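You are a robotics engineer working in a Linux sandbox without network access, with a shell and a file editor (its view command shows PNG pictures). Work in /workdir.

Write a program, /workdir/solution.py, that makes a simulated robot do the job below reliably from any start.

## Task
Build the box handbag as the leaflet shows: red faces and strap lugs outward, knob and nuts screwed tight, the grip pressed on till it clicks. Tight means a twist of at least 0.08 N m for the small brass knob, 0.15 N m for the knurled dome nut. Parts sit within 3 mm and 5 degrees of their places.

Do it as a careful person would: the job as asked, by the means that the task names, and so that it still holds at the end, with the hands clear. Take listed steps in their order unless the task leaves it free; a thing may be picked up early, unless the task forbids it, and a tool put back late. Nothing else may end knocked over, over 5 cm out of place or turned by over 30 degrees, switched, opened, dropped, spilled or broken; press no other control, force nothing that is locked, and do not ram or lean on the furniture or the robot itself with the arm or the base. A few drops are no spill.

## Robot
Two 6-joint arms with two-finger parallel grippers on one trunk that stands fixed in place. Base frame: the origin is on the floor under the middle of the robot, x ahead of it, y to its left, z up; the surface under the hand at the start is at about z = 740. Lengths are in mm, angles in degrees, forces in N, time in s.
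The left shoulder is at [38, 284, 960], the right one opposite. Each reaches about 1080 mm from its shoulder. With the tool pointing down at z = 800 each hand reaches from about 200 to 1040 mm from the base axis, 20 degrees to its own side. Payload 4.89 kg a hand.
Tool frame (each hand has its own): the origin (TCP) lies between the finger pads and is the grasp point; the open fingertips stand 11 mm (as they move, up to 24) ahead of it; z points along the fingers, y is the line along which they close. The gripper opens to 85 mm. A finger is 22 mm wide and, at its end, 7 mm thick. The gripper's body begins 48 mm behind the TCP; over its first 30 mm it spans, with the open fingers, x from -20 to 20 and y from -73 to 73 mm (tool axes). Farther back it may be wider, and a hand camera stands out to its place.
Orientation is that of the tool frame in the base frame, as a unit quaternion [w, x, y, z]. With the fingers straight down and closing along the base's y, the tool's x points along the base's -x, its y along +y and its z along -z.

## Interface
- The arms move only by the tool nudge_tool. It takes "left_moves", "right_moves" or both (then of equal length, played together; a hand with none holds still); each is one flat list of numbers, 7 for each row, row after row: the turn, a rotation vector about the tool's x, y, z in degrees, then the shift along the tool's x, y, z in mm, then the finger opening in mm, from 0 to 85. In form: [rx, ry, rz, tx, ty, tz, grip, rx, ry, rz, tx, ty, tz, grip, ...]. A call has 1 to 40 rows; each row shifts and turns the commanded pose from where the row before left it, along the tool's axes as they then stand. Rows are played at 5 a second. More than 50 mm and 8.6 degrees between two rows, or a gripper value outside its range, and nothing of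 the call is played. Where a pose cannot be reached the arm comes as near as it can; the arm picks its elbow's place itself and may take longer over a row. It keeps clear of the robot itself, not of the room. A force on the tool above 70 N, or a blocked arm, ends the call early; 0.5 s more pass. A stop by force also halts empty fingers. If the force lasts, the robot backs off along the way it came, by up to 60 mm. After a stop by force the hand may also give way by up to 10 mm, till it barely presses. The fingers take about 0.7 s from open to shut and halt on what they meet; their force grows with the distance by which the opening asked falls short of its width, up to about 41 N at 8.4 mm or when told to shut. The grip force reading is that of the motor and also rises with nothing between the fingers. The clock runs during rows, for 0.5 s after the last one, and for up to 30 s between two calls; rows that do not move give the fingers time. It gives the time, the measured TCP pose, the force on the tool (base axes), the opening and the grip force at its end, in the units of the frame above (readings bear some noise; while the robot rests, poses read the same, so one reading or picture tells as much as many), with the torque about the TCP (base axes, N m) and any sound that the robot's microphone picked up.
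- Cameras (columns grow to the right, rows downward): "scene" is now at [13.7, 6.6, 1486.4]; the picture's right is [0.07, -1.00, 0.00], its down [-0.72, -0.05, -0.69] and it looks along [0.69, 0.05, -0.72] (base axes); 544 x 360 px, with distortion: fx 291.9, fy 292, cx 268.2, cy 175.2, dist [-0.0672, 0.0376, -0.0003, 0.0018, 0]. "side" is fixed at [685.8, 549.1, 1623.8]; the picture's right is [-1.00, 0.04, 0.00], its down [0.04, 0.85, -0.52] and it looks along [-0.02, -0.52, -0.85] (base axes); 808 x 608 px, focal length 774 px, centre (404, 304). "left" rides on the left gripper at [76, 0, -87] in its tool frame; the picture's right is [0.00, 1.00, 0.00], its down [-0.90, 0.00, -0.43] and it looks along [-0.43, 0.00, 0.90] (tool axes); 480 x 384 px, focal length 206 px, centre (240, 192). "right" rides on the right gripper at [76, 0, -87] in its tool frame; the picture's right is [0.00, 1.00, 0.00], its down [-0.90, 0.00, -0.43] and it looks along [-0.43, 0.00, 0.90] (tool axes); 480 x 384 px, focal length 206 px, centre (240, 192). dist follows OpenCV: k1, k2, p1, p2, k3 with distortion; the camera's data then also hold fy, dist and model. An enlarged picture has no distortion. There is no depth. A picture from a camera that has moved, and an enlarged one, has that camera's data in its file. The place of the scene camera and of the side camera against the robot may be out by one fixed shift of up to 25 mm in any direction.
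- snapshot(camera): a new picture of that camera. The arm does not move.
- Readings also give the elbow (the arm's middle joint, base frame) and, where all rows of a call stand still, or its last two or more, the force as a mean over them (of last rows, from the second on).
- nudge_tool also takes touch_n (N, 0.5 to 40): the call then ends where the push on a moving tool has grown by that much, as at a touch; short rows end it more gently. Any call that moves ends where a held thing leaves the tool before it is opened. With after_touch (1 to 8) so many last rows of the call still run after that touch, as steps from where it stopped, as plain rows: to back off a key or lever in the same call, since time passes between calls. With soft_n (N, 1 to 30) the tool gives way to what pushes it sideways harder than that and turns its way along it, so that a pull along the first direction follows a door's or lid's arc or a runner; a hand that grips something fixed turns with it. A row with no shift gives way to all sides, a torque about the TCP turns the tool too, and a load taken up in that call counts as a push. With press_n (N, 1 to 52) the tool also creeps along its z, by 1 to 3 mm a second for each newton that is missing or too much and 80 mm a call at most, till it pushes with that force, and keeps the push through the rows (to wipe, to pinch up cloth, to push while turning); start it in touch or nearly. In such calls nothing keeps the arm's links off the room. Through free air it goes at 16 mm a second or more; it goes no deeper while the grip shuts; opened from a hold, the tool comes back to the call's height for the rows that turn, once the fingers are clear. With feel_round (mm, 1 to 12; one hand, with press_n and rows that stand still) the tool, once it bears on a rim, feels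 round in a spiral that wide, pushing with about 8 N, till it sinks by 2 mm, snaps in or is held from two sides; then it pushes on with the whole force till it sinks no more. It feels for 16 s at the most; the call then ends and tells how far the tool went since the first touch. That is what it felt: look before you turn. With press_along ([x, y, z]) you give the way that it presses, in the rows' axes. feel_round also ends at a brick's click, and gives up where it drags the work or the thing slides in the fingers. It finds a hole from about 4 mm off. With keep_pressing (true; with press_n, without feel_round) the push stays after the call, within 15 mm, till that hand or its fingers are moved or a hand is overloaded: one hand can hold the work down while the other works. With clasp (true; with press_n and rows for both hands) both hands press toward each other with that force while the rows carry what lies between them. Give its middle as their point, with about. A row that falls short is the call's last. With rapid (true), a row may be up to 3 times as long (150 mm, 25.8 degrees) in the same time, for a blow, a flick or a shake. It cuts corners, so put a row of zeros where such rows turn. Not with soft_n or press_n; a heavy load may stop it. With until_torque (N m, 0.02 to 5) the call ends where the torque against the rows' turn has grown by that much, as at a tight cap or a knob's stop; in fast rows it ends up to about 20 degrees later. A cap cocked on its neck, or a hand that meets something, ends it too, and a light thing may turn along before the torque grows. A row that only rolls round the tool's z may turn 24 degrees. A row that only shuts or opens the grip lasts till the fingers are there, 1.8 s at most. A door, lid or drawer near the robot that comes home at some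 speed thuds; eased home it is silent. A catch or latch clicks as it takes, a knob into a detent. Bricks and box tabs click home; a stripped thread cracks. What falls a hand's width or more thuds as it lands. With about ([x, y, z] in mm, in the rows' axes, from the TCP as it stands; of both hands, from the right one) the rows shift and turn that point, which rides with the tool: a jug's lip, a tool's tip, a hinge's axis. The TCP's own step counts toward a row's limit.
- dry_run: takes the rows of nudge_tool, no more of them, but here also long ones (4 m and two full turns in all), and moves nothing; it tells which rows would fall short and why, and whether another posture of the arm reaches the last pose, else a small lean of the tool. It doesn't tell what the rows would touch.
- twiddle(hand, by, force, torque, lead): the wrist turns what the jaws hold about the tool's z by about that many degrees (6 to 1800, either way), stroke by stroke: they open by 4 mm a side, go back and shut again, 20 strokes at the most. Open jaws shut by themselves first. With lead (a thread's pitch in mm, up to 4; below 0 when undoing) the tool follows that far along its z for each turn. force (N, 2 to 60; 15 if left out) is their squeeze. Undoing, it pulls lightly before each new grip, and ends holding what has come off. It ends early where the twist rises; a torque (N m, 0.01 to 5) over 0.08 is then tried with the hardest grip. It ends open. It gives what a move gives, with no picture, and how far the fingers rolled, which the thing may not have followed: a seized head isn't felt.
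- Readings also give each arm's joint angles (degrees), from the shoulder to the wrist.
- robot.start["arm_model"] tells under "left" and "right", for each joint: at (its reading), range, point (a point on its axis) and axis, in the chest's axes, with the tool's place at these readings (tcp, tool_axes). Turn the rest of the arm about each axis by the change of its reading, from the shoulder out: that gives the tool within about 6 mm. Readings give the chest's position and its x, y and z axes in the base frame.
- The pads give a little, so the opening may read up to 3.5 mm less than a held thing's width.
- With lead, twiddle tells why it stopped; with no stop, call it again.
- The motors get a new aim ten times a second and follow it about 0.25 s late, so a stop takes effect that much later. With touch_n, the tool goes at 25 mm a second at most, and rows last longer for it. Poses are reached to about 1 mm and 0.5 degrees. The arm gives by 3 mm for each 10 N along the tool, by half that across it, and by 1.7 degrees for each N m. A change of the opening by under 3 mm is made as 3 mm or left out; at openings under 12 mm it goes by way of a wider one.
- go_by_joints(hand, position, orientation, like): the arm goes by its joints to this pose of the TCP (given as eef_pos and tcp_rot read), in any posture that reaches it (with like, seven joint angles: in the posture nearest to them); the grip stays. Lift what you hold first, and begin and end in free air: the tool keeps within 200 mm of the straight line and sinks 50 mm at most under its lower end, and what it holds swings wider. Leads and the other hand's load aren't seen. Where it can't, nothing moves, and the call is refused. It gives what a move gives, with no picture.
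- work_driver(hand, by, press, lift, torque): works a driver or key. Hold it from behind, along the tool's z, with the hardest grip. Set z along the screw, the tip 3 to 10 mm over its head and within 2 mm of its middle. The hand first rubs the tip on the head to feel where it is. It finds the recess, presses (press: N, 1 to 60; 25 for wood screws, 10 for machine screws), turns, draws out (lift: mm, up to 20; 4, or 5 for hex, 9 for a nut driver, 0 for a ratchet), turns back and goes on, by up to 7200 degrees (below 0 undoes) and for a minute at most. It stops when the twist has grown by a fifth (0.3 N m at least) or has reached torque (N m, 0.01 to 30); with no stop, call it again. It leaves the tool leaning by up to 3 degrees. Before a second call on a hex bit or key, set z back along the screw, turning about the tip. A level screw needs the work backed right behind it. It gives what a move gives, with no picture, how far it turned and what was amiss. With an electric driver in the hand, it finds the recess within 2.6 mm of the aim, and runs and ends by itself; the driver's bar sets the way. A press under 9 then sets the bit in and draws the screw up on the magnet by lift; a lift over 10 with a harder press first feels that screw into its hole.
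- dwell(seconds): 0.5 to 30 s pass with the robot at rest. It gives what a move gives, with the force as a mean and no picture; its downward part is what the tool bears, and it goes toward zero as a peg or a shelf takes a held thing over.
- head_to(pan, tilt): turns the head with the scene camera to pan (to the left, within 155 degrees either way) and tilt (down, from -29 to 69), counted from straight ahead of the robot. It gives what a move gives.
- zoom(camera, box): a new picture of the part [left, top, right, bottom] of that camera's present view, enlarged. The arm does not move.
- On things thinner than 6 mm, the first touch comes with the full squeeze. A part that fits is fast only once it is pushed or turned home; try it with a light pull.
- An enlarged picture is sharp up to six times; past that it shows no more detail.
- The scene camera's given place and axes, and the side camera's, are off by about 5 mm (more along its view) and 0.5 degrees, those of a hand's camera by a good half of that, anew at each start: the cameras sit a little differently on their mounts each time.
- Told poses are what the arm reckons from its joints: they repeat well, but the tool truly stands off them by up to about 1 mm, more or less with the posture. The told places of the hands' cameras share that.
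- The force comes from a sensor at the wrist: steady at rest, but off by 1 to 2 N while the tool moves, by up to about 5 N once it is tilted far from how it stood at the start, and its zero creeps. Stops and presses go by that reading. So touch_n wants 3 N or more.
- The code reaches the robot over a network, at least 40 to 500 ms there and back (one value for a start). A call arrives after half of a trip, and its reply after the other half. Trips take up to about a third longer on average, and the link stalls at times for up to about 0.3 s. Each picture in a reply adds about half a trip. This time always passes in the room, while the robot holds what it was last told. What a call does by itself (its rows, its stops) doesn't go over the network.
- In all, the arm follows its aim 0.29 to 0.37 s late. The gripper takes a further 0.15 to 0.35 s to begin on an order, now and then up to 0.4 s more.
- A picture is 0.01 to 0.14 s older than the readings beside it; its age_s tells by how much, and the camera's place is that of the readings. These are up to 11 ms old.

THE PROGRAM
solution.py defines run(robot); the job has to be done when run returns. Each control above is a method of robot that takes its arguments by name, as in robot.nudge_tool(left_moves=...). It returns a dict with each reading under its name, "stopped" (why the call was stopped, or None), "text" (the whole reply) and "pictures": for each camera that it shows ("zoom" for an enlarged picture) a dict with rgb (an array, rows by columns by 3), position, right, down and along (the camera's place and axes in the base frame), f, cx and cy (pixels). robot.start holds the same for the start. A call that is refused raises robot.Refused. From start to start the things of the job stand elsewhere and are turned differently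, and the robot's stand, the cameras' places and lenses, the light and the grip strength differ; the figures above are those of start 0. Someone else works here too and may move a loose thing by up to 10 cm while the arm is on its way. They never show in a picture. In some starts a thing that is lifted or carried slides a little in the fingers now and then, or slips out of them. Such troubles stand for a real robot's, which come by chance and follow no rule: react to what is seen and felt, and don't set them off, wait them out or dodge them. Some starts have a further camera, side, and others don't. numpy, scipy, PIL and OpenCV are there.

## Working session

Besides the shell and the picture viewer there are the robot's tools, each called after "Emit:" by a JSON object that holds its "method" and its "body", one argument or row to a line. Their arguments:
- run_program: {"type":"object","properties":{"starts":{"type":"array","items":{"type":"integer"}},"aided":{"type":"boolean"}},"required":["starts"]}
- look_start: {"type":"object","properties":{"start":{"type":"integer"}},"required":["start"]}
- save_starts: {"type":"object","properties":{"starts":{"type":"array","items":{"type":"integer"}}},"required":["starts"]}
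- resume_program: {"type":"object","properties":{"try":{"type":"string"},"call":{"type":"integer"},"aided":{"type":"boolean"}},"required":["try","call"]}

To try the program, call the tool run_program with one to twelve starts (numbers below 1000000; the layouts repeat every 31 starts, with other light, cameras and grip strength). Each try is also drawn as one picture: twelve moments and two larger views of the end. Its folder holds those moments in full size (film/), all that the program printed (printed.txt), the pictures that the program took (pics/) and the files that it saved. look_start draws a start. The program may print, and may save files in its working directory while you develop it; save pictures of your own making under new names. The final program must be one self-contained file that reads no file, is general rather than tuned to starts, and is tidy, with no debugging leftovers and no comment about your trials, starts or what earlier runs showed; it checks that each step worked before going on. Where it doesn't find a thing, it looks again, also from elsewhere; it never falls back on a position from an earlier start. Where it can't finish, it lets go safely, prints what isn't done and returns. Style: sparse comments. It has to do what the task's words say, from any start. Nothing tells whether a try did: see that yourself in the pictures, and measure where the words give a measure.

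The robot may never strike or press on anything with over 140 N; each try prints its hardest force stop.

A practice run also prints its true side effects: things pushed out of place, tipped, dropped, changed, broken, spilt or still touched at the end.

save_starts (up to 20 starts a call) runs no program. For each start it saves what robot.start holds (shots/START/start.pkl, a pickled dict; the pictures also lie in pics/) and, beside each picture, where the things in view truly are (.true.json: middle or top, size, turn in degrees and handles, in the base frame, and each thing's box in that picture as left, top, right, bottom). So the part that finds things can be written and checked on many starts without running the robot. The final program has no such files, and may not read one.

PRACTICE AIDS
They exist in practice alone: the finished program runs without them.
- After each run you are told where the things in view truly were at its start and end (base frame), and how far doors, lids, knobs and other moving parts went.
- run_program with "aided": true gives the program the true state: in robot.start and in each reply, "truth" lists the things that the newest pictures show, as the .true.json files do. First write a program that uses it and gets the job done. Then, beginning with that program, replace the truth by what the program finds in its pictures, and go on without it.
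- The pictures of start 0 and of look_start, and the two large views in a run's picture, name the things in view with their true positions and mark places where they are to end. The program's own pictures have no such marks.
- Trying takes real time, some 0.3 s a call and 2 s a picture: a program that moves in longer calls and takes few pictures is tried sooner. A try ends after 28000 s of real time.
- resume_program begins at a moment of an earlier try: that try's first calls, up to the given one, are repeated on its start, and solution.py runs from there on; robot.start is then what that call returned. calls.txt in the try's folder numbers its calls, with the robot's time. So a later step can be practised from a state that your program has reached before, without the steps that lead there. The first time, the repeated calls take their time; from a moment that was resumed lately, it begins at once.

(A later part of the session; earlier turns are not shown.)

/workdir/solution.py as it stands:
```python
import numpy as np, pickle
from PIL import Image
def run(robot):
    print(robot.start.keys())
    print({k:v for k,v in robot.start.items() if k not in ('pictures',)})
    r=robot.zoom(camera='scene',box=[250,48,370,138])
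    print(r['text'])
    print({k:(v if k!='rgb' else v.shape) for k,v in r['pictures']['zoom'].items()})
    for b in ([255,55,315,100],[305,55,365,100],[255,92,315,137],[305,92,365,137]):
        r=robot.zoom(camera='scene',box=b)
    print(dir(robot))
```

View /workdir/pics/leaf.png

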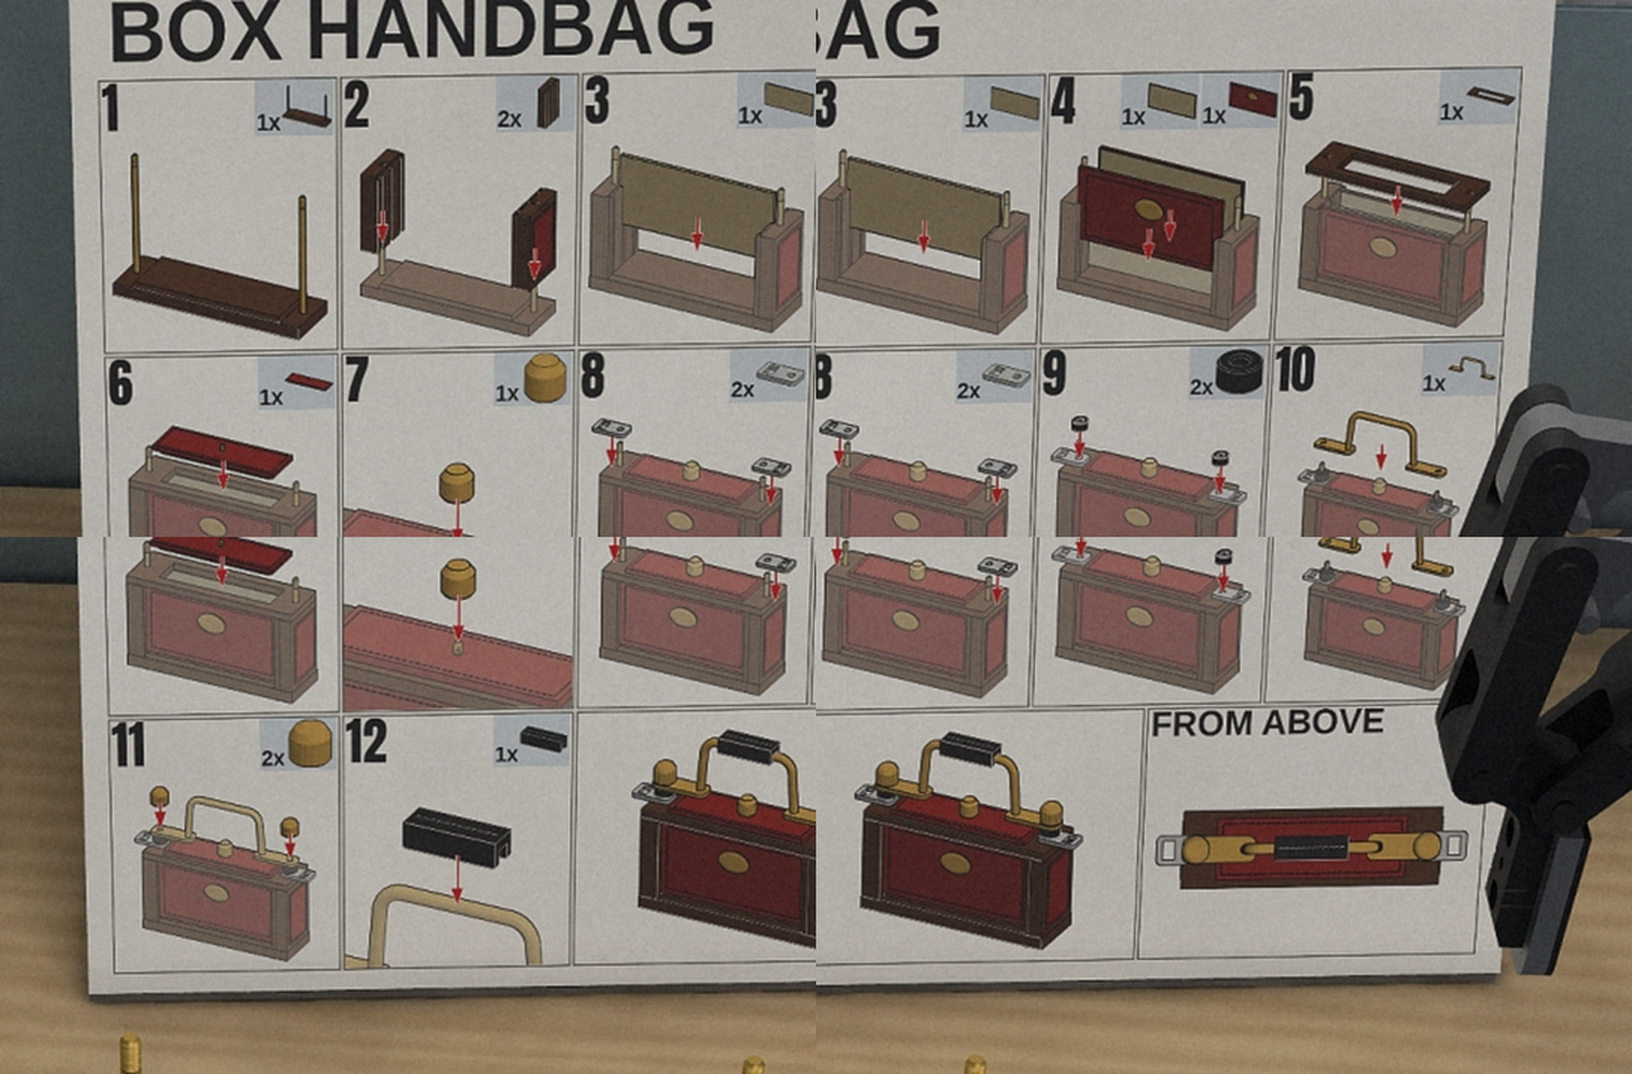

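```bash
cd /workdir; ls shots/1 shots/1/pics; cat > tools_ls.py <<'E'
import pickle, json, glob, numpy as np
for s in range(20):
    d=pickle.load(open(f'shots/{s}/start.pkl','rb'))
    print('==',s,list(d['pictures']),d['left_eef_pos'],d['right_eef_pos'],d['head pan, tilt'],d['chest position'], d['pictures']['scene']['position'])
    T={}
    for f in glob.glob(f'shots/{s}/pics/*.true.json'):
        for t in json.load(open(f))['things']:
            T[(t['name'],tuple(t['centre']))]=t
    print('  '+'; '.join(f"{k[0].split()[-1] if 'panel' not in k[0] else k[0].split()[0]} {k[1][0]:.0f},{k[1][1]:.0f},{k[1][2]:.0f} y{t['yaw']:.0f}"+(f" t{t['tilt']}" if t['tilt'] else '') for k,t in sorted(T.items())))
E
python3 tools_ls.py
```

```text
shots/1:
pics
start.pkl

shots/1/pics:
000_left.json
000_left.png
000_left.true.json
000_right.json
000_right.png
000_right.true.json
000_scene.json
000_scene.png
000_scene.true.json
000_side.json
000_side.png
000_side.true.json
== 0 ['scene', 'right', 'left', 'side'] [519.9, 209.8, 1074.9] [610.6, -226.8, 1054.3] [3.8, 46.4] [0.0, 0.1, 959.9] [  13.7    6.6 1486.4]
  badge 745,250,787 y-90 t2; collar 548,-168,745 y-53; collar 904,82,745 y-178; grip 653,5,757 y-133; handle 675,-260,779 y-90; divider 795,250,783 y-90; nut 594,142,758 y178; nut 699,253,758 y-90; top 725,-228,758 y89; pocket 847,250,787 y90 t2; knob 598,-83,757 y180; lug 650,-81,759 y-90; lug 650,81,759 y90; end 653,189,790 y109; end 666,330,790 y149; rim 866,-308,757 y-96 t11
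== 1 ['scene', 'right', 'left', 'side'] [567.3, 244.5, 1050.0] [551.1, -248.4, 1054.0] [-3.4, 52.8] [0.1, 0.1, 959.9] [   5.5   -5.5 1475.8]
  badge 595,200,787 y-90 t2; collar 426,57,754 y-146; collar 446,106,754 y134; grip 482,-14,757 y-177; handle 467,-341,779 y-21; divider 645,200,783 y-90; nut 418,-77,758 y-130; nut 444,-218,758 y158; top 600,-300,758 y-90; pocket 697,200,787 y90 t2; knob 497,-64,757 y-155; lug 500,-131,759 y-90; lug 500,31,759 y90; end 441,271,790 y160; end 664,307,790 y-92; rim 718,-365,757 y68 t10
== 2 ['scene', 'right', 'left', 'side'] [620.2, 224.0, 1004.4] [650.7, -254.2, 1036.0] [-4.4, 52.8] [0.0, 0.2, 960.0] [   5.3   -7.  1475.7]
  badge 595,250,787 y-90 t2; collar 564,-146,754 y-54; collar 565,182,754 y-156; grip 449,28,757 y144; handle 525,-260,779 y-90; divider 645,250,783 y-90; nut 711,-310,758 y-8; nut 739,327,758 y53; top 600,-250,758 y-90; pocket 697,250,787 y90 t2; knob 517,8,757 y-133; lug 500,-81,759 y-90; lug 500,81,759 y90; end 416,168,790 y28; end 731,78,790 y-44; rim 709,-98,758 y-95 t3
== 3 ['scene', 'right', 'left', 'side'] [626.4, 354.5, 1099.8] [525.6, -194.5, 1041.7] [-2.2, 47.7] [-0.2, 0.2, 960.1] [  12.2   -3.8 1484.1]
  badge 695,300,787 y-90 t2; collar 497,71,749 y-100 t90; collar 622,284,754 y142; grip 581,57,757 y158; handle 557,-271,779 y-42; divider 745,300,783 y-90; nut 535,379,758 y117; nut 789,50,758 y51; top 700,-200,758 y-90; pocket 797,300,787 y90 t2; knob 651,133,757 y-54; lug 600,-31,759 y-90; lug 600,131,759 y90; end 513,126,790 y-121; end 620,383,790 y-11; rim 828,-211,757 y60 t3
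== 4 ['scene', 'right', 'left', 'side'] [598.8, 142.1, 1047.2] [674.5, -402.3, 1089.9] [-3.7, 49.2] [0.0, -0.1, 960.1] [  10.1   -6.3 1481.6]
  badge 645,200,787 y-90 t2; collar 477,-42,754 y176; collar 635,78,754 y171; grip 543,-37,757 y-52; handle 462,-171,779 y82; divider 695,200,783 y-90; nut 491,135,758 y-94; nut 539,-379,758 y-159; top 656,-322,758 y81; pocket 747,200,787 y90 t2; knob 588,-118,757 y110; lug 550,-131,759 y-90; lug 550,31,759 y90; end 597,250,790 y48; end 837,-52,766 y120 t87; rim 740,-300,761 y-90
== 5 ['scene', 'right', 'left', 'side'] [525.1, 196.5, 1022.3] [540.8, -146.7, 1029.0] [-1.9, 46.6] [-0.1, 0.1, 959.9] [  13.5   -3.3 1486.1]
  badge 745,250,787 y-90 t2; collar 586,-186,754 y14; collar 903,50,745 y-154; grip 695,-20,757 y12; handle 611,-324,779 y-69; divider 795,250,783 y-90; nut 594,173,758 y165; nut 708,-142,758 y-64; top 750,-250,758 y-90; pocket 847,250,787 y90 t2; knob 598,81,757 y-19; lug 650,-81,759 y-90; lug 650,81,759 y90; end 581,-98,790 y-88; end 619,339,790 y-21; rim 889,-309,755 y94 t20
== 6 ['scene', 'right', 'left', 'side'] [540.3, 149.6, 1068.9] [550.9, -309.8, 1102.7] [-4.2, 51.7] [0.0, -0.1, 960.1] [   6.8   -6.9 1477.5]
  badge 595,150,787 y-90 t2; collar 411,-114,754 y7; collar 685,-2,754 y-101; grip 470,-100,757 y-90; handle 468,-342,779 y57; divider 645,150,783 y-90; nut 446,-182,758 y62; nut 630,37,758 y-146; top 600,-350,758 y-90; pocket 697,150,787 y90 t2; knob 506,-119,757 y-139; lug 500,-181,759 y-90; lug 500,-19,759 y90; end 413,3,790 y-76; end 733,181,790 y164; rim 728,-406,755 y45 t8
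== 7 ['scene', 'right', 'left', 'side'] [524.9, 197.4, 1060.8] [650.3, -405.3, 1040.1] [-19.6, 44.4] [0.1, 0.2, 960.1] [  10.3  -34.3 1490. ]
  badge 645,150,787 y-90 t2; collar 491,-88,754 y86; collar 769,-189,754 y-135; grip 547,-119,757 y-73; handle 550,-375,779 y-88; divider 695,150,783 y-90; nut 464,-241,758 y-179; nut 476,-129,758 y-53; top 650,-350,758 y-90; pocket 747,150,787 y90 t2; knob 605,-25,757 y-102; lug 550,-181,759 y-90; lug 550,-19,759 y90; end 466,-15,790 y1; end 501,169,790 y-144; rim 759,-423,758 y70 t9
== 8 ['scene', 'right', 'left', 'side'] [514.9, 221.5, 1100.4] [615.0, -236.0, 1051.2] [4.6, 47.7] [0.2, -0.0, 960.0] [  12.     7.8 1484.2]
  badge 695,300,787 y-90 t2; collar 529,-188,754 y143; collar 680,409,754 y-155; grip 570,50,757 y-90; handle 625,-210,779 y-90; divider 745,300,783 y-90; nut 514,11,758 y104; nut 529,-66,758 y-133; top 700,-200,758 y-90; pocket 797,300,787 y90 t2; knob 660,129,757 y-95; lug 600,-31,759 y-90; lug 600,131,759 y90; end 617,246,790 y163; end 808,34,790 y78; rim 846,-235,752 y112 t8
== 9 ['scene', 'right', 'left', 'side'] [528.3, 187.9, 1074.7] [667.6, -342.9, 1040.8] [-3.0, 49.7] [-0.0, -0.0, 959.9] [   9.6   -5.1 1480.7]
  badge 645,200,787 y-90 t2; collar 742,-68,754 y-36; collar 765,75,754 y112; grip 506,17,757 y-102; handle 511,-312,779 y-108; divider 695,200,783 y-90; nut 448,-131,749 y6; nut 643,-190,758 y70; top 650,-300,758 y-90; pocket 747,200,787 y90 t2; knob 596,3,757 y-133; lug 550,-131,759 y-90; lug 550,31,759 y90; end 464,231,790 y104; end 595,266,790 y-47; rim 775,-283,757 y131 t4
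== 10 ['scene', 'right', 'left', 'side'] [682.6, 388.1, 1071.8] [643.5, -320.4, 1040.4] [-5.9, 52.9] [0.2, 0.1, 960.1] [   4.9   -9.4 1475.5]
  badge 595,250,787 y-90 t2; collar 426,-94,754 y168; collar 686,89,754 y92; grip 491,-3,757 y120; handle 474,-269,779 y-36; divider 645,250,783 y-90; nut 397,19,749 y96; nut 545,274,758 y-8; top 600,-250,758 y-90; pocket 697,250,787 y90 t2; knob 547,68,757 y152; lug 500,-81,759 y-90; lug 500,81,759 y90; end 458,203,790 y-90; end 601,133,790 y94; rim 682,-329,761 y79
== 11 ['scene', 'right', 'left', 'side'] [592.5, 230.5, 1032.4] [634.9, -208.5, 1096.9] [-4.7, 50.0] [-0.0, -0.1, 960.0] [   9.    -7.7 1480.3]
  badge 645,250,787 y-90 t2; collar 639,143,754 y-180; collar 815,282,745 y-157 t180; grip 520,0,757 y-90; handle 478,-242,779 y-91; divider 695,250,783 y-90; nut 449,-103,749 y115; nut 672,-153,758 y-159; top 650,-250,758 y-90; pocket 747,250,787 y90 t2; knob 614,-15,757 y-32; lug 550,-81,759 y-90; lug 550,81,759 y90; end 473,209,790 y-171; end 745,21,790 y4; rim 802,-311,752 y-68 t7
== 12 ['scene', 'right', 'left', 'side'] [546.7, 122.8, 1075.0] [626.4, -414.9, 1056.1] [-5.8, 53.3] [-0.1, 0.1, 960.1] [   4.4   -9.1 1474.8]
  badge 545,200,787 y-90 t2; collar 386,-224,754 y70; collar 391,26,754 y170; grip 428,-59,757 y77; handle 390,-334,779 y130; divider 595,200,783 y-90; nut 475,93,758 y9; nut 579,-200,758 y68; top 552,-366,758 y73; pocket 647,200,787 y90 t2; knob 513,-58,757 y-29; lug 450,-131,759 y-90; lug 450,31,759 y90; end 382,-55,790 y171; end 469,299,790 y15; rim 688,-249,755 y-74 t14
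== 13 ['scene', 'right', 'left', 'side'] [618.1, 309.5, 996.7] [651.5, -235.2, 1066.8] [-3.0, 45.8] [-0.1, 0.2, 960.1] [  14.5   -5.3 1487.5]
  badge 745,300,787 y-90 t2; collar 554,176,750 y102 t49; collar 642,-113,754 y-45; grip 602,120,757 y-67; handle 628,-249,779 y103; divider 795,300,783 y-90; nut 582,-59,758 y-7; nut 920,203,750 y-89 t121; top 750,-200,758 y-90; pocket 847,300,787 y90 t2; knob 703,-37,757 y-154; lug 650,-31,759 y-90; lug 650,131,759 y90; end 683,287,790 y-92; end 887,73,790 y-110; rim 840,-200,761 y-90
== 14 ['scene', 'right', 'left', 'side'] [650.3, 153.0, 1002.8] [550.4, -269.7, 1019.0] [-8.5, 52.6] [0.1, 0.2, 960.1] [   4.8  -13.6 1476. ]
  badge 595,150,787 y-90 t2; collar 384,-257,745 y-63; collar 731,-23,754 y69; grip 455,-121,757 y87; handle 561,-292,779 y-167; divider 645,150,783 y-90; nut 414,159,758 y3; nut 429,84,758 y-85; top 608,-434,758 y-101; pocket 697,150,787 y90 t2; knob 556,-141,757 y101; lug 500,-181,759 y-90; lug 500,-19,759 y90; end 497,130,790 y83; end 550,38,790 y-105; rim 720,-140,753 y77
== 15 ['scene', 'right', 'left', 'side'] [594.0, 287.1, 1024.3] [601.3, -296.2, 1084.8] [2.5, 55.9] [0.0, 0.0, 959.9] [1.1000e+00 3.9000e+00 1.4709e+03]
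  badge 545,250,787 y-90 t2; collar 338,-183,745 y-158 t180; collar 686,210,754 y179; grip 493,67,757 y-101; handle 475,-260,779 y-90; divider 595,250,783 y-90; nut 628,-72,758 y-167; nut 644,81,758 y103; top 552,-269,758 y-106; pocket 647,250,787 y90 t2; knob 408,-76,757 y-71; lug 450,-81,759 y-90; lug 450,81,759 y90; end 367,120,790 y-65; end 375,273,790 y-27; rim 701,-128,751 y92 t12
== 16 ['scene', 'right', 'left', 'side'] [566.5, 180.3, 1066.5] [642.5, -295.7, 1039.5] [-7.6, 47.3] [-0.1, -0.1, 960.0] [  11.9  -13.1 1484.9]
  badge 745,250,787 y-90 t2; collar 549,-86,745 y5; collar 563,-48,754 y61; grip 644,12,757 y-62; handle 612,-296,779 y-127; divider 795,250,783 y-90; nut 673,285,758 y-45; nut 871,-228,758 y-155; top 725,-306,758 y93; pocket 847,250,787 y90 t2; knob 607,-83,757 y-102; lug 650,-81,759 y-90; lug 650,81,759 y90; end 607,262,790 y-70; end 950,254,750 y-83 t90; rim 896,-97,752 y-83 t12
== 17 ['scene', 'right', 'left', 'side'] [642.1, 345.2, 1020.0] [545.4, -130.0, 1096.9] [2.6, 52.5] [0.0, -0.1, 960.0] [   5.9    4.2 1476.1]
  badge 595,300,787 y-90 t2; collar 396,244,745 y93; collar 696,-154,754 y-138; grip 459,25,757 y78; handle 468,-239,779 y-149; divider 645,300,783 y-90; nut 414,23,758 y-104; nut 428,133,758 y-21; top 600,-200,758 y-90; pocket 697,300,787 y90 t2; knob 557,109,757 y73; lug 500,-31,759 y-90; lug 500,131,759 y90; end 539,305,790 y-80; end 695,-10,790 y85; rim 737,-258,757 y-177 t9
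== 18 ['scene', 'right', 'left', 'side'] [537.2, 161.5, 996.5] [711.2, -356.9, 1001.1] [1.3, 51.4] [0.1, 0.1, 960.2] [   7.6    2.1 1478. ]
  badge 645,250,787 y-90 t2; collar 583,-331,754 y128; grip 520,0,757 y-90; board 625,0,753 y-90; handle 507,-283,779 y-67; divider 695,250,783 y-90; nut 626,-175,758 y143; nut 824,93,749 y-17 t180; top 652,-358,758 y-77; pocket 747,250,787 y90 t2; knob 614,-66,757 y25; lug 550,-81,759 y-90; lug 550,81,759 y90; end 526,237,790 y54; end 736,-29,790 y152; rim 740,-250,761 y-90
== 19 ['scene', 'right', 'left', 'side'] [622.6, 348.4, 1039.3] [609.2, -302.7, 1069.8] [2.7, 53.1] [0.1, 0.1, 959.9] [   5.1    4.3 1475.3]
  badge 595,250,787 y-90 t2; collar 450,288,754 y-86; collar 498,198,754 y91; grip 454,-84,757 y120; handle 463,-258,779 y57; divider 645,250,783 y-90; nut 446,52,758 y-130; nut 726,54,758 y-2; top 600,-250,758 y-90; pocket 697,250,787 y90 t2; knob 552,16,757 y143; lug 500,-81,759 y-90; lug 500,81,759 y90; end 412,245,790 y14; end 451,135,790 y-97; rim 736,-331,757 y140 t11
```

```bash
cd /workdir; python3 -c "
from PIL import Image
import pickle, numpy as np
o=Image.new('RGB',(4*480,5*300))
for s in range(20):
    d=pickle.load(open(f'shots/{s}/start.pkl','rb'))
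    im=Image.fromarray(d['pictures']['scene']['rgb']).crop((110,40,430,240)).resize((480,300),Image.LANCZOS)
    o.paste(im,((s%4)*480,(s//4)*300))
o.save('pics/all.png')"
```

```text
(no output)
```

View /workdir/pics/all.png

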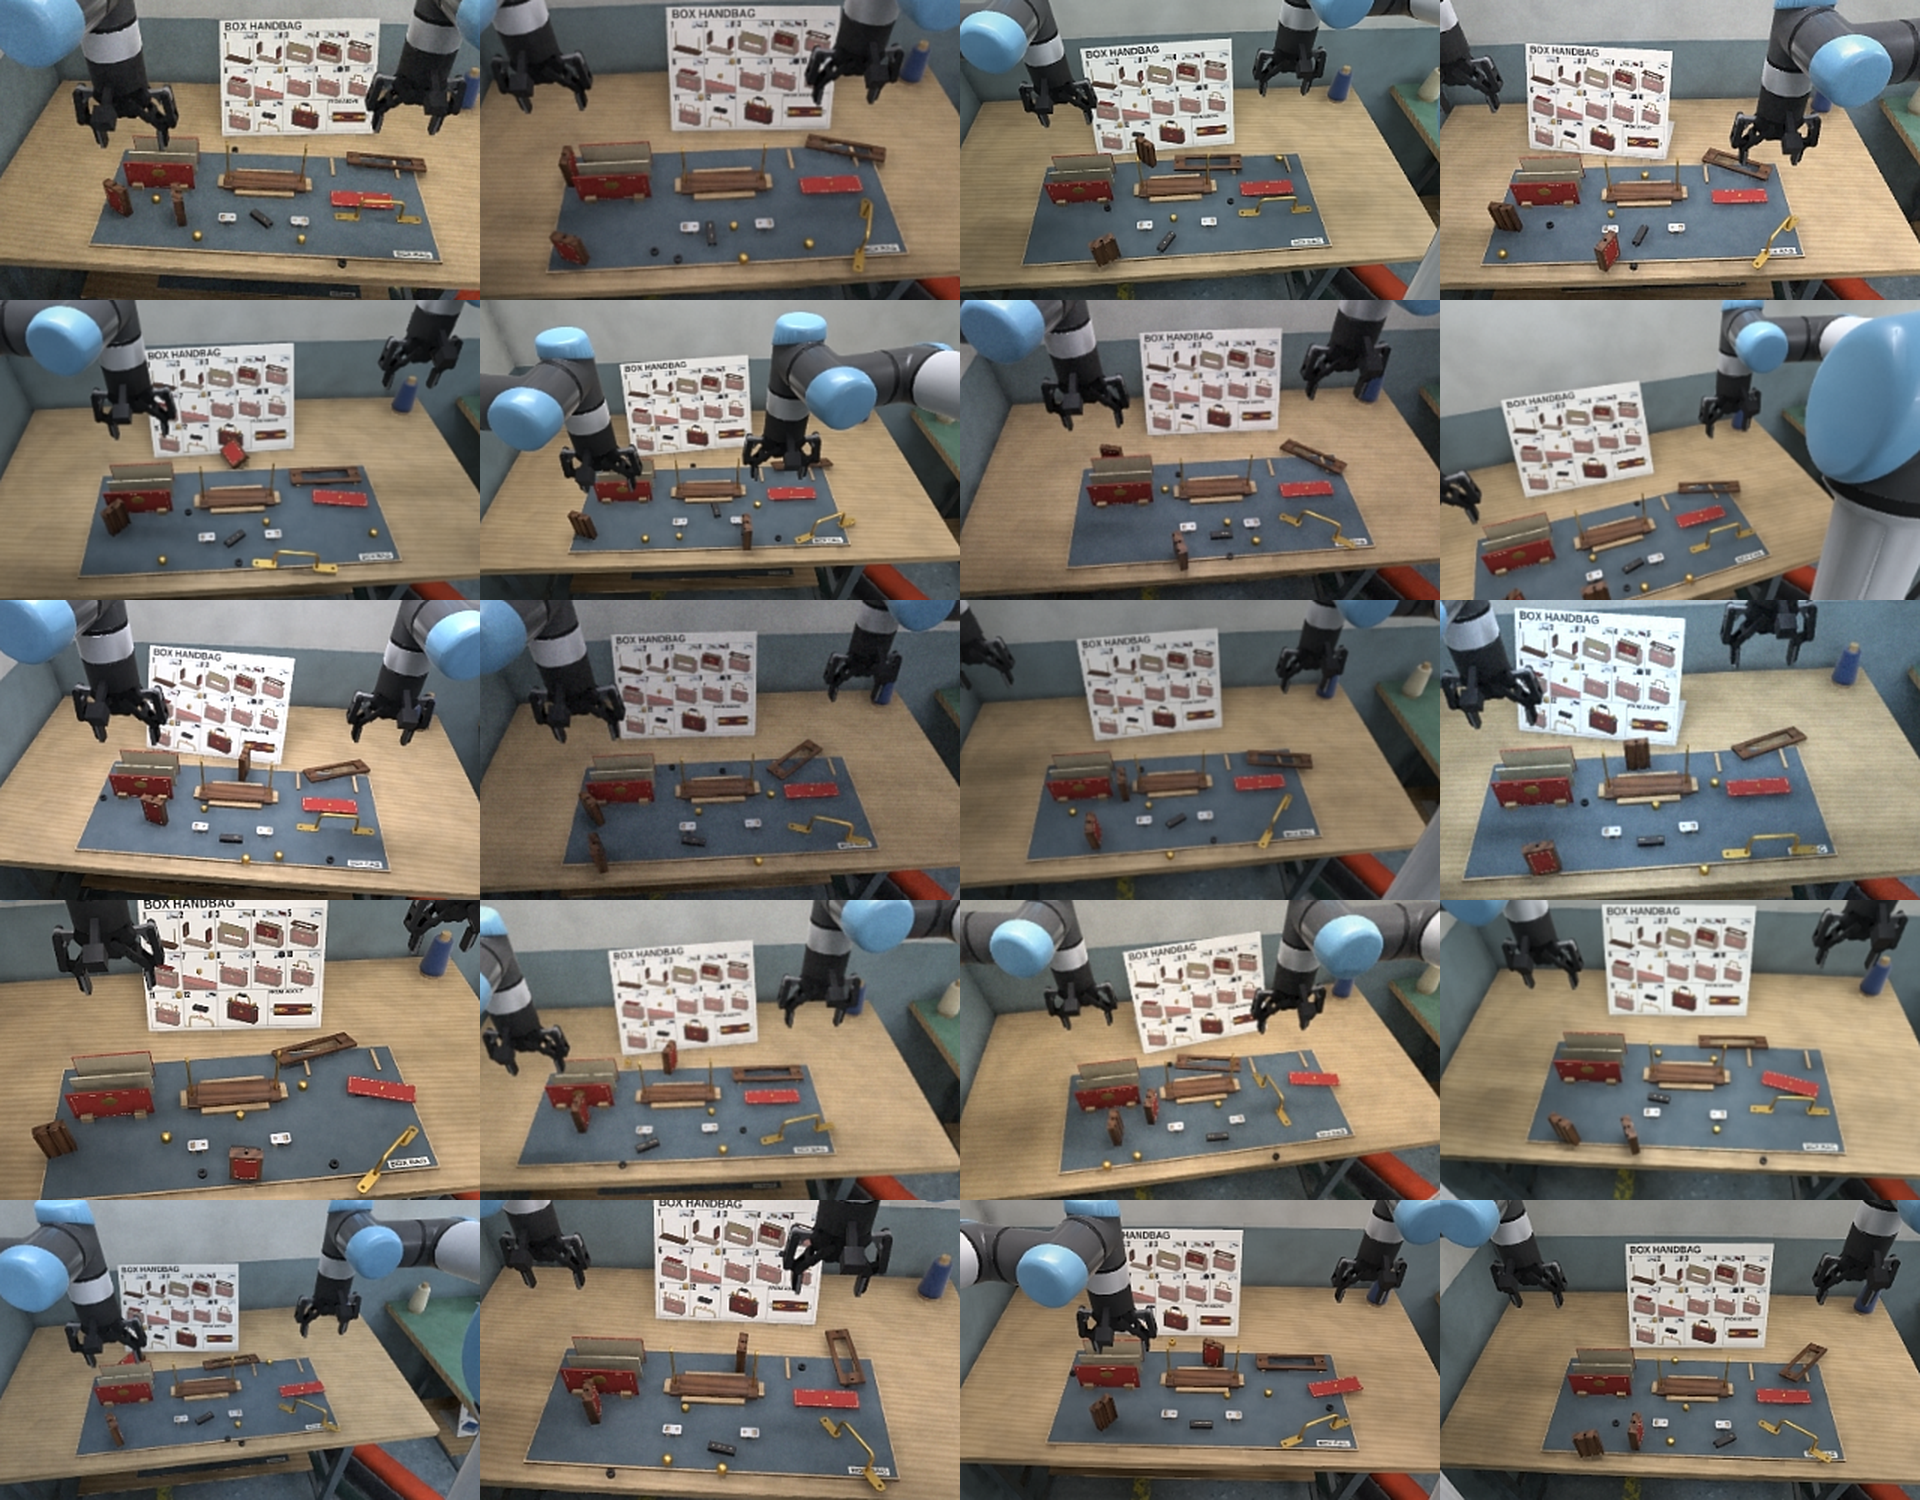

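```bash
mkdir -p /workdir/dev; cd /workdir; cat > dev/lib0.py <<'E'
import numpy as np, pickle, time
from scipy.spatial.transform import Rotation as Rot
def qR(q): return Rot.from_quat([q[1],q[2],q[3],q[0]]).as_matrix()
def Rz(a): return Rot.from_euler('z',a,degrees=True).as_matrix()
def Ry(a): return Rot.from_euler('y',a,degrees=True).as_matrix()
def Rx(a): return Rot.from_euler('x',a,degrees=True).as_matrix()
DOWN=np.diag([-1.,1,-1])
class Bot:
    def __init__(s,robot):
        s.r=robot; s.last=robot.start; s.g={h:min(85,robot.start[h+'_width']) for h in('left','right')}
        s.shots=[]
    def pose(s,h): return np.array(s.last[h+'_eef_pos']),qR(s.last[h+'_tcp_rot'])
    def rows(s,h,p,R,g=None,step=40,ang=8):
        p0,R0=s.pose(h); p=np.array(p,float)
        if g is not None: s.g[h]=g
        rv=Rot.from_matrix(R0.T@R).as_rotvec(degrees=True)
        n=int(max(1,np.ceil(np.linalg.norm(p-p0)/step),np.ceil(np.linalg.norm(rv)/ang)))
        out=[];Rk=R0
        for k in range(n):
            out+=list(rv/n)+list(Rk.T@(p-p0)/n)+[s.g[h]]
            Rk=Rk@Rot.from_rotvec(rv/n,degrees=True).as_matrix()
        return [float(x) for x in out]
    def move(s,h,p,R,g=None,step=40,ang=8,**kw):
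        t=time.time()
        s.last=s.r.nudge_tool(**{h+'_moves':s.rows(h,p,R,g,step,ang)},**kw)
        q,Q=s.pose(h)
        print(h,'move',np.round(p,1),'err',np.round(q-p,1),np.round(Rot.from_matrix(Q@R.T).as_rotvec(degrees=True),2),s.last['stopped'],'F',s.last[h+'_wrist_force'],'w',s.last[h+'_width'],'t',s.last['clock'],list(s.last.get('pictures',{})),round(time.time()-t,1))
        return s.last
    def look(s,h,P,z=4,tag=''):
        p,R=s.pose(h)
        C=p+R@np.array([76,0,-87.]);A=R@np.array([[0,1,0],[-.9024,0,-.4309],[-.4309,0,.9024]]).T
        v=A.T@(np.array(P)-C);u=240+205.5*v[0]/v[2];w=192+205.5*v[1]/v[2]
        a,b=240/z,192/z
        u=np.clip(u,a,480-a);w=np.clip(w,b,384-b)
        t=time.time()
        r=s.r.zoom(camera=h,box=[int(u-a),int(w-b),int(u+a),int(w+b)])
        pic=r['pictures']['zoom'];pic['tcp']=(p,R);pic['tag']=tag;pic['hand']=h
        s.shots.append(pic);print('zoom',tag,pic['rgb'].shape,pic['f'],round(time.time()-t,1),list(r.keys()))
        return pic
    def save(s): pickle.dump(s.shots,open('shots.pkl','wb'))
def campose(C,target,yaw):
    """tool pose whose camera sits at C and looks at target"""
    a=np.array(target,float)-C;a/=np.linalg.norm(a)
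    r=Rz(yaw)@np.array([0,1.,0]);r-=a*(a@r);r/=np.linalg.norm(r);d=np.cross(a,r)
    M=np.array([[0,1,0],[-.9024,0,-.4309],[-.4309,0,.9024]]).T
    R=np.c_[r,d,a]@M.T
    R=Rot.from_matrix(R).as_matrix()
    return np.array(C)-R@np.array([76,0,-87.]),R
E
cat > dev/e1.py <<'E'
def run(robot):
    b=Bot(robot)
    r=b.move('left',[520,350,1075],DOWN)
    print(r['text'])
    for h in ['right']:
        b.move(h,[760,0,950],DOWN)
        b.look(h,[775,0,780],1.5,'base')
        b.look(h,[775,-88,780],3,'base')
        b.look(h,[775,88,780],3,'base')
        b.move(h,[700,-40,900],DOWN)
        b.move(h,[700,-60,850],DOWN)
        b.look(h,[650,-81,760],5,'lug')
        b.look(h,[598,-83,760],6,'knob')
        b.look(h,[653,5,760],4,'grip')
        b.look(h,[548,-168,745],6,'collar')
        b.move(h,[720,-240,900],DOWN)
        b.look(h,[700,-250,770],1.5,'handle')
        b.move(h,[880,-280,900],DOWN)
        b.look(h,[866,-308,757],1.5,'rim')
    b.save()
E
cat dev/lib0.py dev/e1.py > solution.py
```

```text
(no output)
```

Emit:
{"method": "run_program", "body": {
  "starts": [0],
  "aided": true
}}

```text
start 0: the program ran to its end; ended at 12 s after 15 calls; force stops 0; side effects: none; picture: runs/003_start0/film.png
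truly, at the start (base frame, mm): walnut bag end middle [653.0, 189.0, 790.0], turned 109.0 degrees; walnut bag end middle [666.0, 330.0, 790.0], turned 149.0 degrees; badge leather panel middle [745.0, 250.0, 787.0], turned -90.0 degrees; cream divider middle [795.0, 250.0, 783.0], turned -90.0 degrees; pocket leather panel middle [847.0, 250.0, 787.0], turned 90.0 degrees; walnut bag rim middle [866.0, -308.0, 757.0], turned -96.0 degrees; leather bag top middle [725.0, -228.0, 758.0], turned 89.0 degrees; strap lug middle [650.0, 81.0, 759.0], turned 90.0 degrees; black collar middle [904.0, 82.0, 745.0], turned -178.0 degrees; strap lug middle [650.0, -81.0, 759.0], turned -90.0 degrees; black collar middle [548.0, -168.0, 745.0], turned -53.0 degrees; brass bag handle middle [675.0, -260.0, 779.0], turned -90.0 degrees; small brass knob middle [598.0, -83.0, 757.0], turned 180.0 degrees; black leather grip middle [653.0, 5.0, 757.0], turned -133.0 degrees; knurled dome nut middle [699.0, 253.0, 758.0], turned -90.0 degrees; knurled dome nut middle [594.0, 142.0, 758.0], turned 178.0 degrees
truly, at the end (base frame, mm): walnut bag end middle [653.0, 189.0, 790.0], turned 109.0 degrees; walnut bag end middle [666.0, 330.0, 790.0], turned 149.0 degrees; badge leather panel middle [745.0, 250.0, 787.0], turned -90.0 degrees; cream divider middle [795.0, 250.0, 783.0], turned -90.0 degrees; pocket leather panel middle [847.0, 250.0, 787.0], turned 90.0 degrees; walnut bag rim middle [866.0, -308.0, 757.0], turned -96.0 degrees; leather bag top middle [725.0, -228.0, 758.0], turned 89.0 degrees; strap lug middle [650.0, 81.0, 759.0], turned 90.0 degrees; black collar middle [904.0, 82.0, 745.0], turned -178.0 degrees; strap lug middle [650.0, -81.0, 759.0], turned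 -90.0 degrees; black collar middle [548.0, -168.0, 745.0], turned -53.0 degrees; brass bag handle middle [675.0, -260.0, 779.0], turned -90.0 degrees; small brass knob middle [598.0, -83.0, 757.0], turned 180.0 degrees; black leather grip middle [653.0, 5.0, 757.0], turned -133.0 degrees; knurled dome nut middle [699.0, 253.0, 758.0], turned -90.0 degrees; knurled dome nut middle [594.0, 142.0, 758.0], turned 178.0 degrees
None F [0.1, -0.2, 0.2] w 85.2 t 1.6 [] 1.0
clock: 1.6
left_eef_pos: [519.6, 349.8, 1075.2]
left_tcp_rot: [0.0, 0.0, 1.0, -0.002]
left_wrist_force: [0.1, -0.2, 0.2]
left_wrist_torque: [0.04, 0.0, -0.02]
left_width: 85.2
left_finger_force: 0.1
left_joint angles: [-8.1, -5.6, 0.0, 105.2, 99.6, 89.8, -8.1]
left_elbow: [19.9, 407.0, 1383.0]
right_eef_pos: [610.6, -226.7, 1054.4]
right_tcp_rot: [0.0, 0.0, 1.0, 0.0]
right_wrist_force: [0.3, 0.2, 0.2]
right_wrist_torque: [-0.02, 0.04, 0.0]
right_width: 85.2
right_finger_force: 0.1
right_joint angles: [6.0, 11.4, 0.0, 90.4, 101.9, 90.0, 6.0]
right_elbow: [143.0, -403.9, 1377.0]
left joints allow a turn about the tool's z of: [160.0, -180.0]
chest position: [0.0, 0.2, 959.9]
chest axes: [[1.0, 0.0001, 0.0], [-0.0001, 1.0, -0.0001], [0.0, 0.0001, 1.0]]
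head pan, tilt: [3.8, 46.4]
right move [760   0 950] err [-0.9 -0.4 -1.1] [-0.11  0.11  0.  ] None F [0.1, 0.0, -0.3] w 85.2 t 4.0 [] 1.3
zoom base (384, 480, 3) 308.3 0.5 ['stopped', 'text', '1.50 times; it has an f, cx and cy of its own', 'truth', 'pictures']
zoom base (384, 480, 3) 616.6 0.5 ['stopped', 'text', '3.00 times; it has an f, cx and cy of its own', 'truth', 'pictures']
zoom base (384, 480, 3) 616.6 0.4 ['stopped', 'text', '3.00 times; it has an f, cx and cy of its own', 'truth', 'pictures']
right move [700 -40 900] err [0.5 0.4 0.2] [ 0.11 -0.11  0.  ] None F [0.3, 0.2, 0.0] w 85.2 t 5.9 [] 0.8
right move [700 -60 850] err [ 0.6 -0.6  0.7] [0.11 0.   0.  ] None F [0.3, 0.0, 0.0] w 85.2 t 7.1 [] 1.0
zoom lug (384, 480, 3) 1025.0 0.5 ['stopped', 'text', '4.99 times; it has an f, cx and cy of its own', 'truth', 'pictures']
zoom knob (384, 480, 3) 1233.2 0.5 ['stopped', 'text', '6.00 times; it has an f, cx and cy of its own', 'truth', 'pictures']
zoom grip (384, 480, 3) 822.1 0.4 ['stopped', 'text', '4.00 times; it has an f, cx and cy of its own', 'truth', 'pictures']
zoom collar (384, 480, 3) 1233.2 0.5 ['stopped', 'text', '6.00 times; it has an f, cx and cy of its own', 'truth', 'pictures']
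right move [ 720 -240  900] err [-0.3 -0.2 -0.1] [ 0.23 -0.11  0.  ] None F [0.5, 0.1, 0.4] w 85.2 t 9.5 [] 1.2
zoom handle (384, 480, 3) 308.3 0.6 ['stopped', 'text', '1.50 times; it has an f, cx and cy of its own', 'truth', 'pictures']
right move [ 880 -280  900] err [ 0.3  0.  -0.5] [-0.46  0.46  0.  ] None F [0.0, 0.3, 0.4] w 85.2 t 11.5 [] 1.0
zoom rim (384, 480, 3) 308.3 0.8 ['stopped', 'text', '1.50 times; it has an f, cx and cy of its own', 'truth', 'pictures']
```

```bash
cd /workdir; ls runs/002*/ runs/002*/pics; cat runs/002*/calls.txt | cut -c1-200
```

```text
ls: cannot access 'runs/002*/': No such file or directory
ls: cannot access 'runs/002*/pics': No such file or directory
cat: 'runs/002*/calls.txt': No such file or directory
```

```bash
cd /workdir; ls runs/003*/ ; cat runs/003*/calls.txt | cut -c1-200 | head -5; cat > dev/mont.py <<'E'
import sys,glob
from PIL import Image, ImageDraw
def mont(files,out,cols=3,scale=1.0):
    ims=[Image.open(f).convert('RGB') if isinstance(f,str) else Image.fromarray(f) for f in files]
    w=int(max(i.width for i in ims)*scale);h=int(max(i.height for i in ims)*scale)
    o=Image.new('RGB',(cols*w,((len(ims)+cols-1)//cols)*h))
    for k,i in enumerate(ims):
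        i=i.resize((int(i.width*scale),int(i.height*scale)),Image.LANCZOS)
        if isinstance(files[k],str): ImageDraw.Draw(i).text((2,2),files[k].split('/')[-1][:-4],fill=(255,255,0))
        o.paste(i,((k%cols)*w,(k//cols)*h))
    o.save(out)
if __name__=='__main__':
    mont(sys.argv[3:],'/workdir/pics/m.png',int(sys.argv[1]),float(sys.argv[2]))
E
python3 dev/mont.py 3 1.2 runs/003*/pics/*zoom.png
```

```text
calls.txt
film
film.png
pics
printed.txt
shots.pkl
solution.py
1 1.6 s nudge_tool
2 4.0 s nudge_tool
3 4.1 s zoom
4 4.3 s zoom
5 4.4 s zoom
```

View /workdir/pics/m.png

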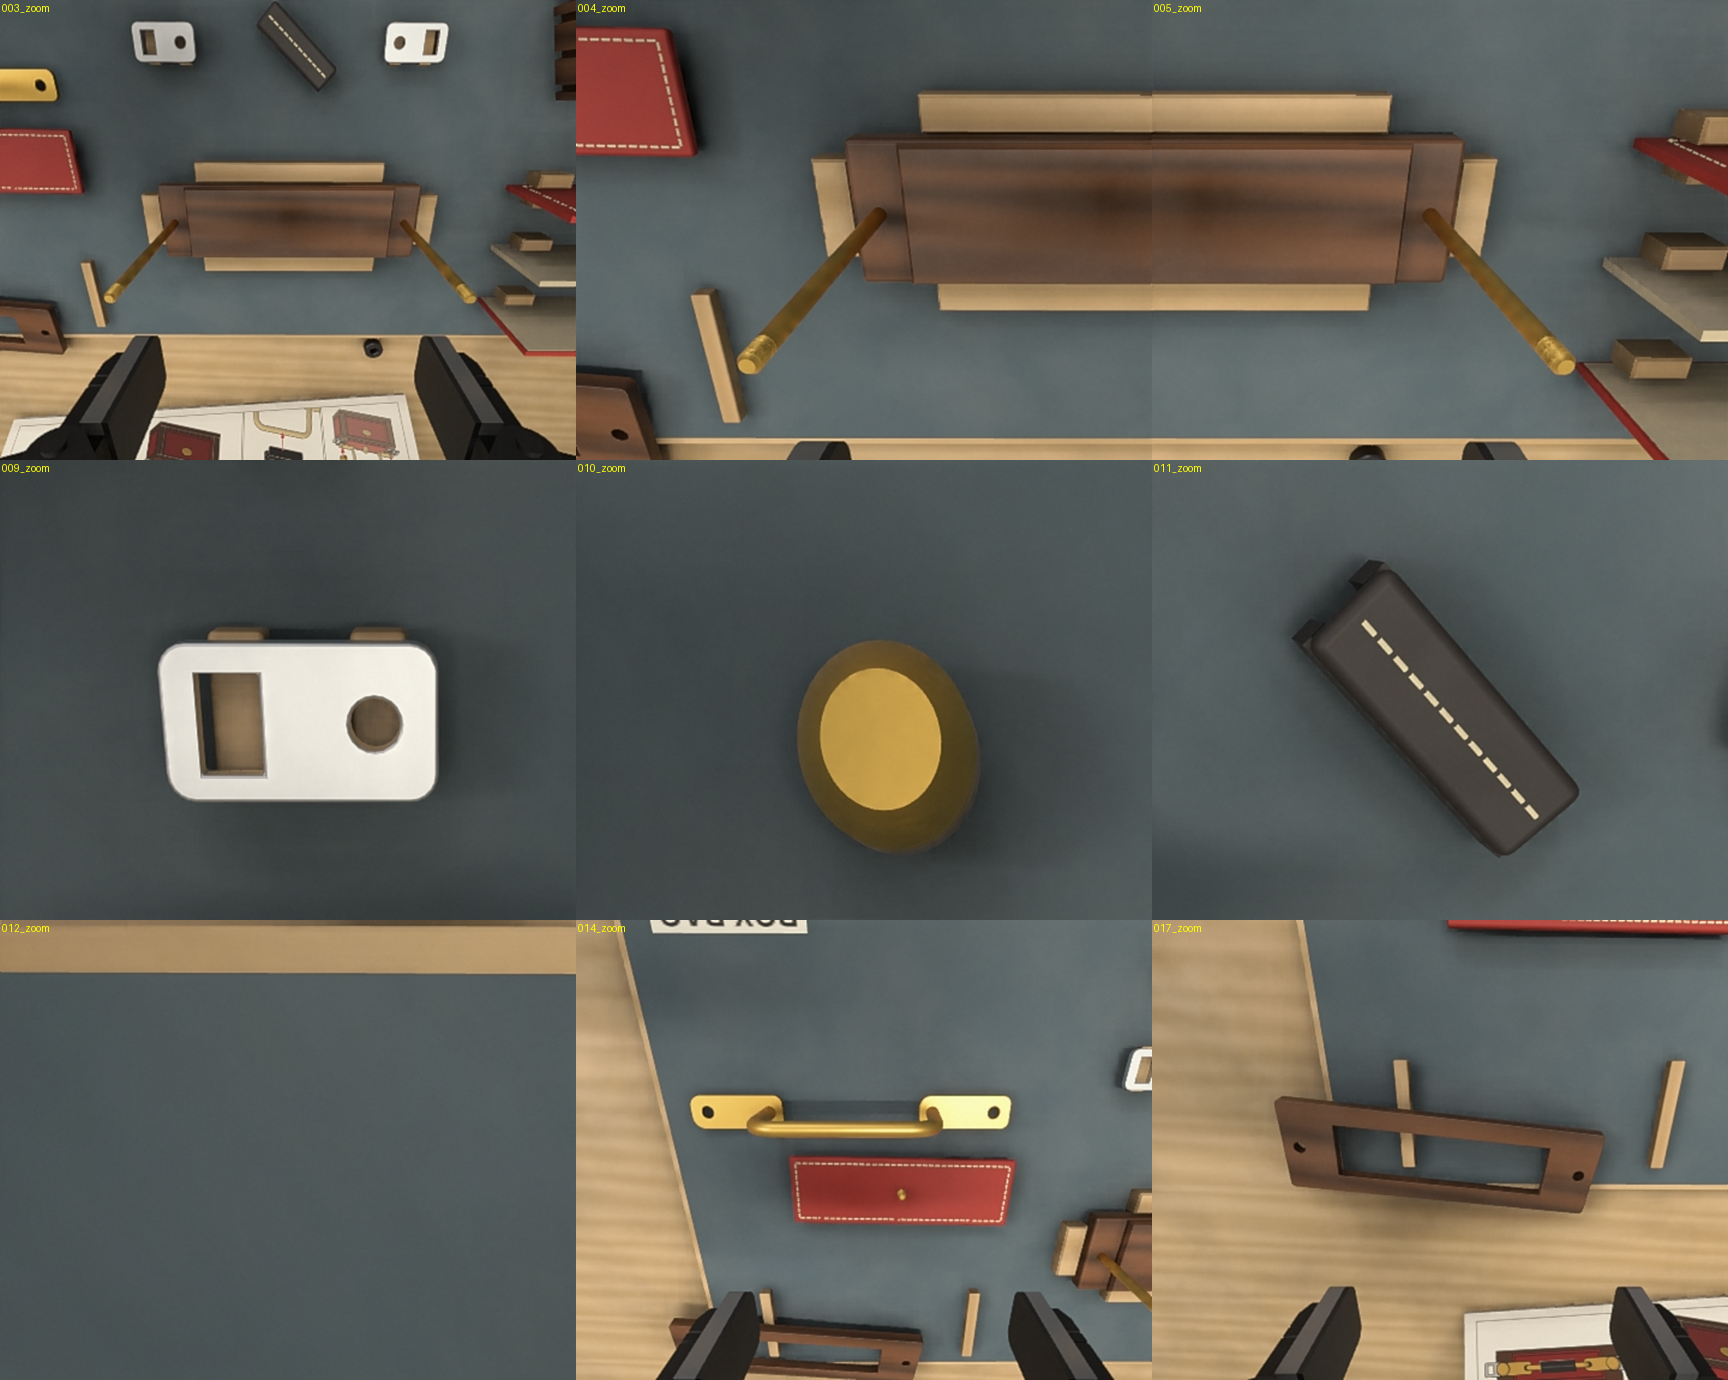

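```bash
cd /workdir; sed -i 's/print(h,.move.*/if s.last["stopped"] or np.linalg.norm(q-p)>3: print(h,np.round(p),np.round(q-p,1),s.last["stopped"])/; s/;print(.zoom.*//' dev/lib0.py; cat > dev/e1.py <<'E'
def run(robot):
    b=Bot(robot)
    def view(h,T,el,az,d,z,tag,more=()):
        T=np.array(T,float)
        C=T+d*(Rz(az)@np.array([-np.sin(np.radians(el)),0,np.cos(np.radians(el))]))
        p,R=campose(C,T,az+(0))
        q,Q=b.pose(h)
        if q[2]<950: b.move(h,[q[0],q[1],950],Q)
        b.move(h,[p[0],p[1],max(950,p[2])],R)
        b.move(h,p,R)
        b.look(h,T,z,tag)
        for P,z,t in more: b.look(h,P,z,t)
    b.move('right',[550,-400,1075],DOWN)
    h='left'
    view(h,[653,189,830],0,0,180,4,'end',[([594,142,758],6,'nut'),([699,253,758],6,'nut')])
    view(h,[666,330,830],0,0,180,4,'end')
    view(h,[653,189,790],50,-70,230,3.5,'end',[([666,330,790],4,'end')])
    view(h,[653,189,790],50,70,230,3.5,'end',[([666,330,790],4,'end')])
    view(h,[594,142,758],55,0,190,6,'nut',[([650,81,759],6,'lug'),([653,5,757],5,'grip'),([775,88,880],6,'rod'),([775,88,770],4,'base'),([745,250,790],2,'panel')])
    view(h,[795,250,800],0,0,230,2,'panels',[([795,170,800],4,'panels')])
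    view(h,[795,250,800],45,-80,260,3,'panels')
    b.move(h,[550,400,1075],DOWN)
    h='right'
    view(h,[598,-83,757],55,0,190,6,'knob',[([548,-168,745],6,'collar'),([653,5,757],5,'grip')])
    view(h,[675,-260,770],55,0,220,2,'handle',[([675,-180,760],5,'handle'),([725,-228,760],6,'top')])
    view(h,[653,5,757],55,47,200,6,'grip',[([775,-88,770],4,'base')])
    view(h,[725,-228,760],50,80,220,4,'top',[([866,-308,757],3,'rim')])
    b.save()
E
cat dev/lib0.py dev/e1.py > solution.py
```

```text
(no output)
```

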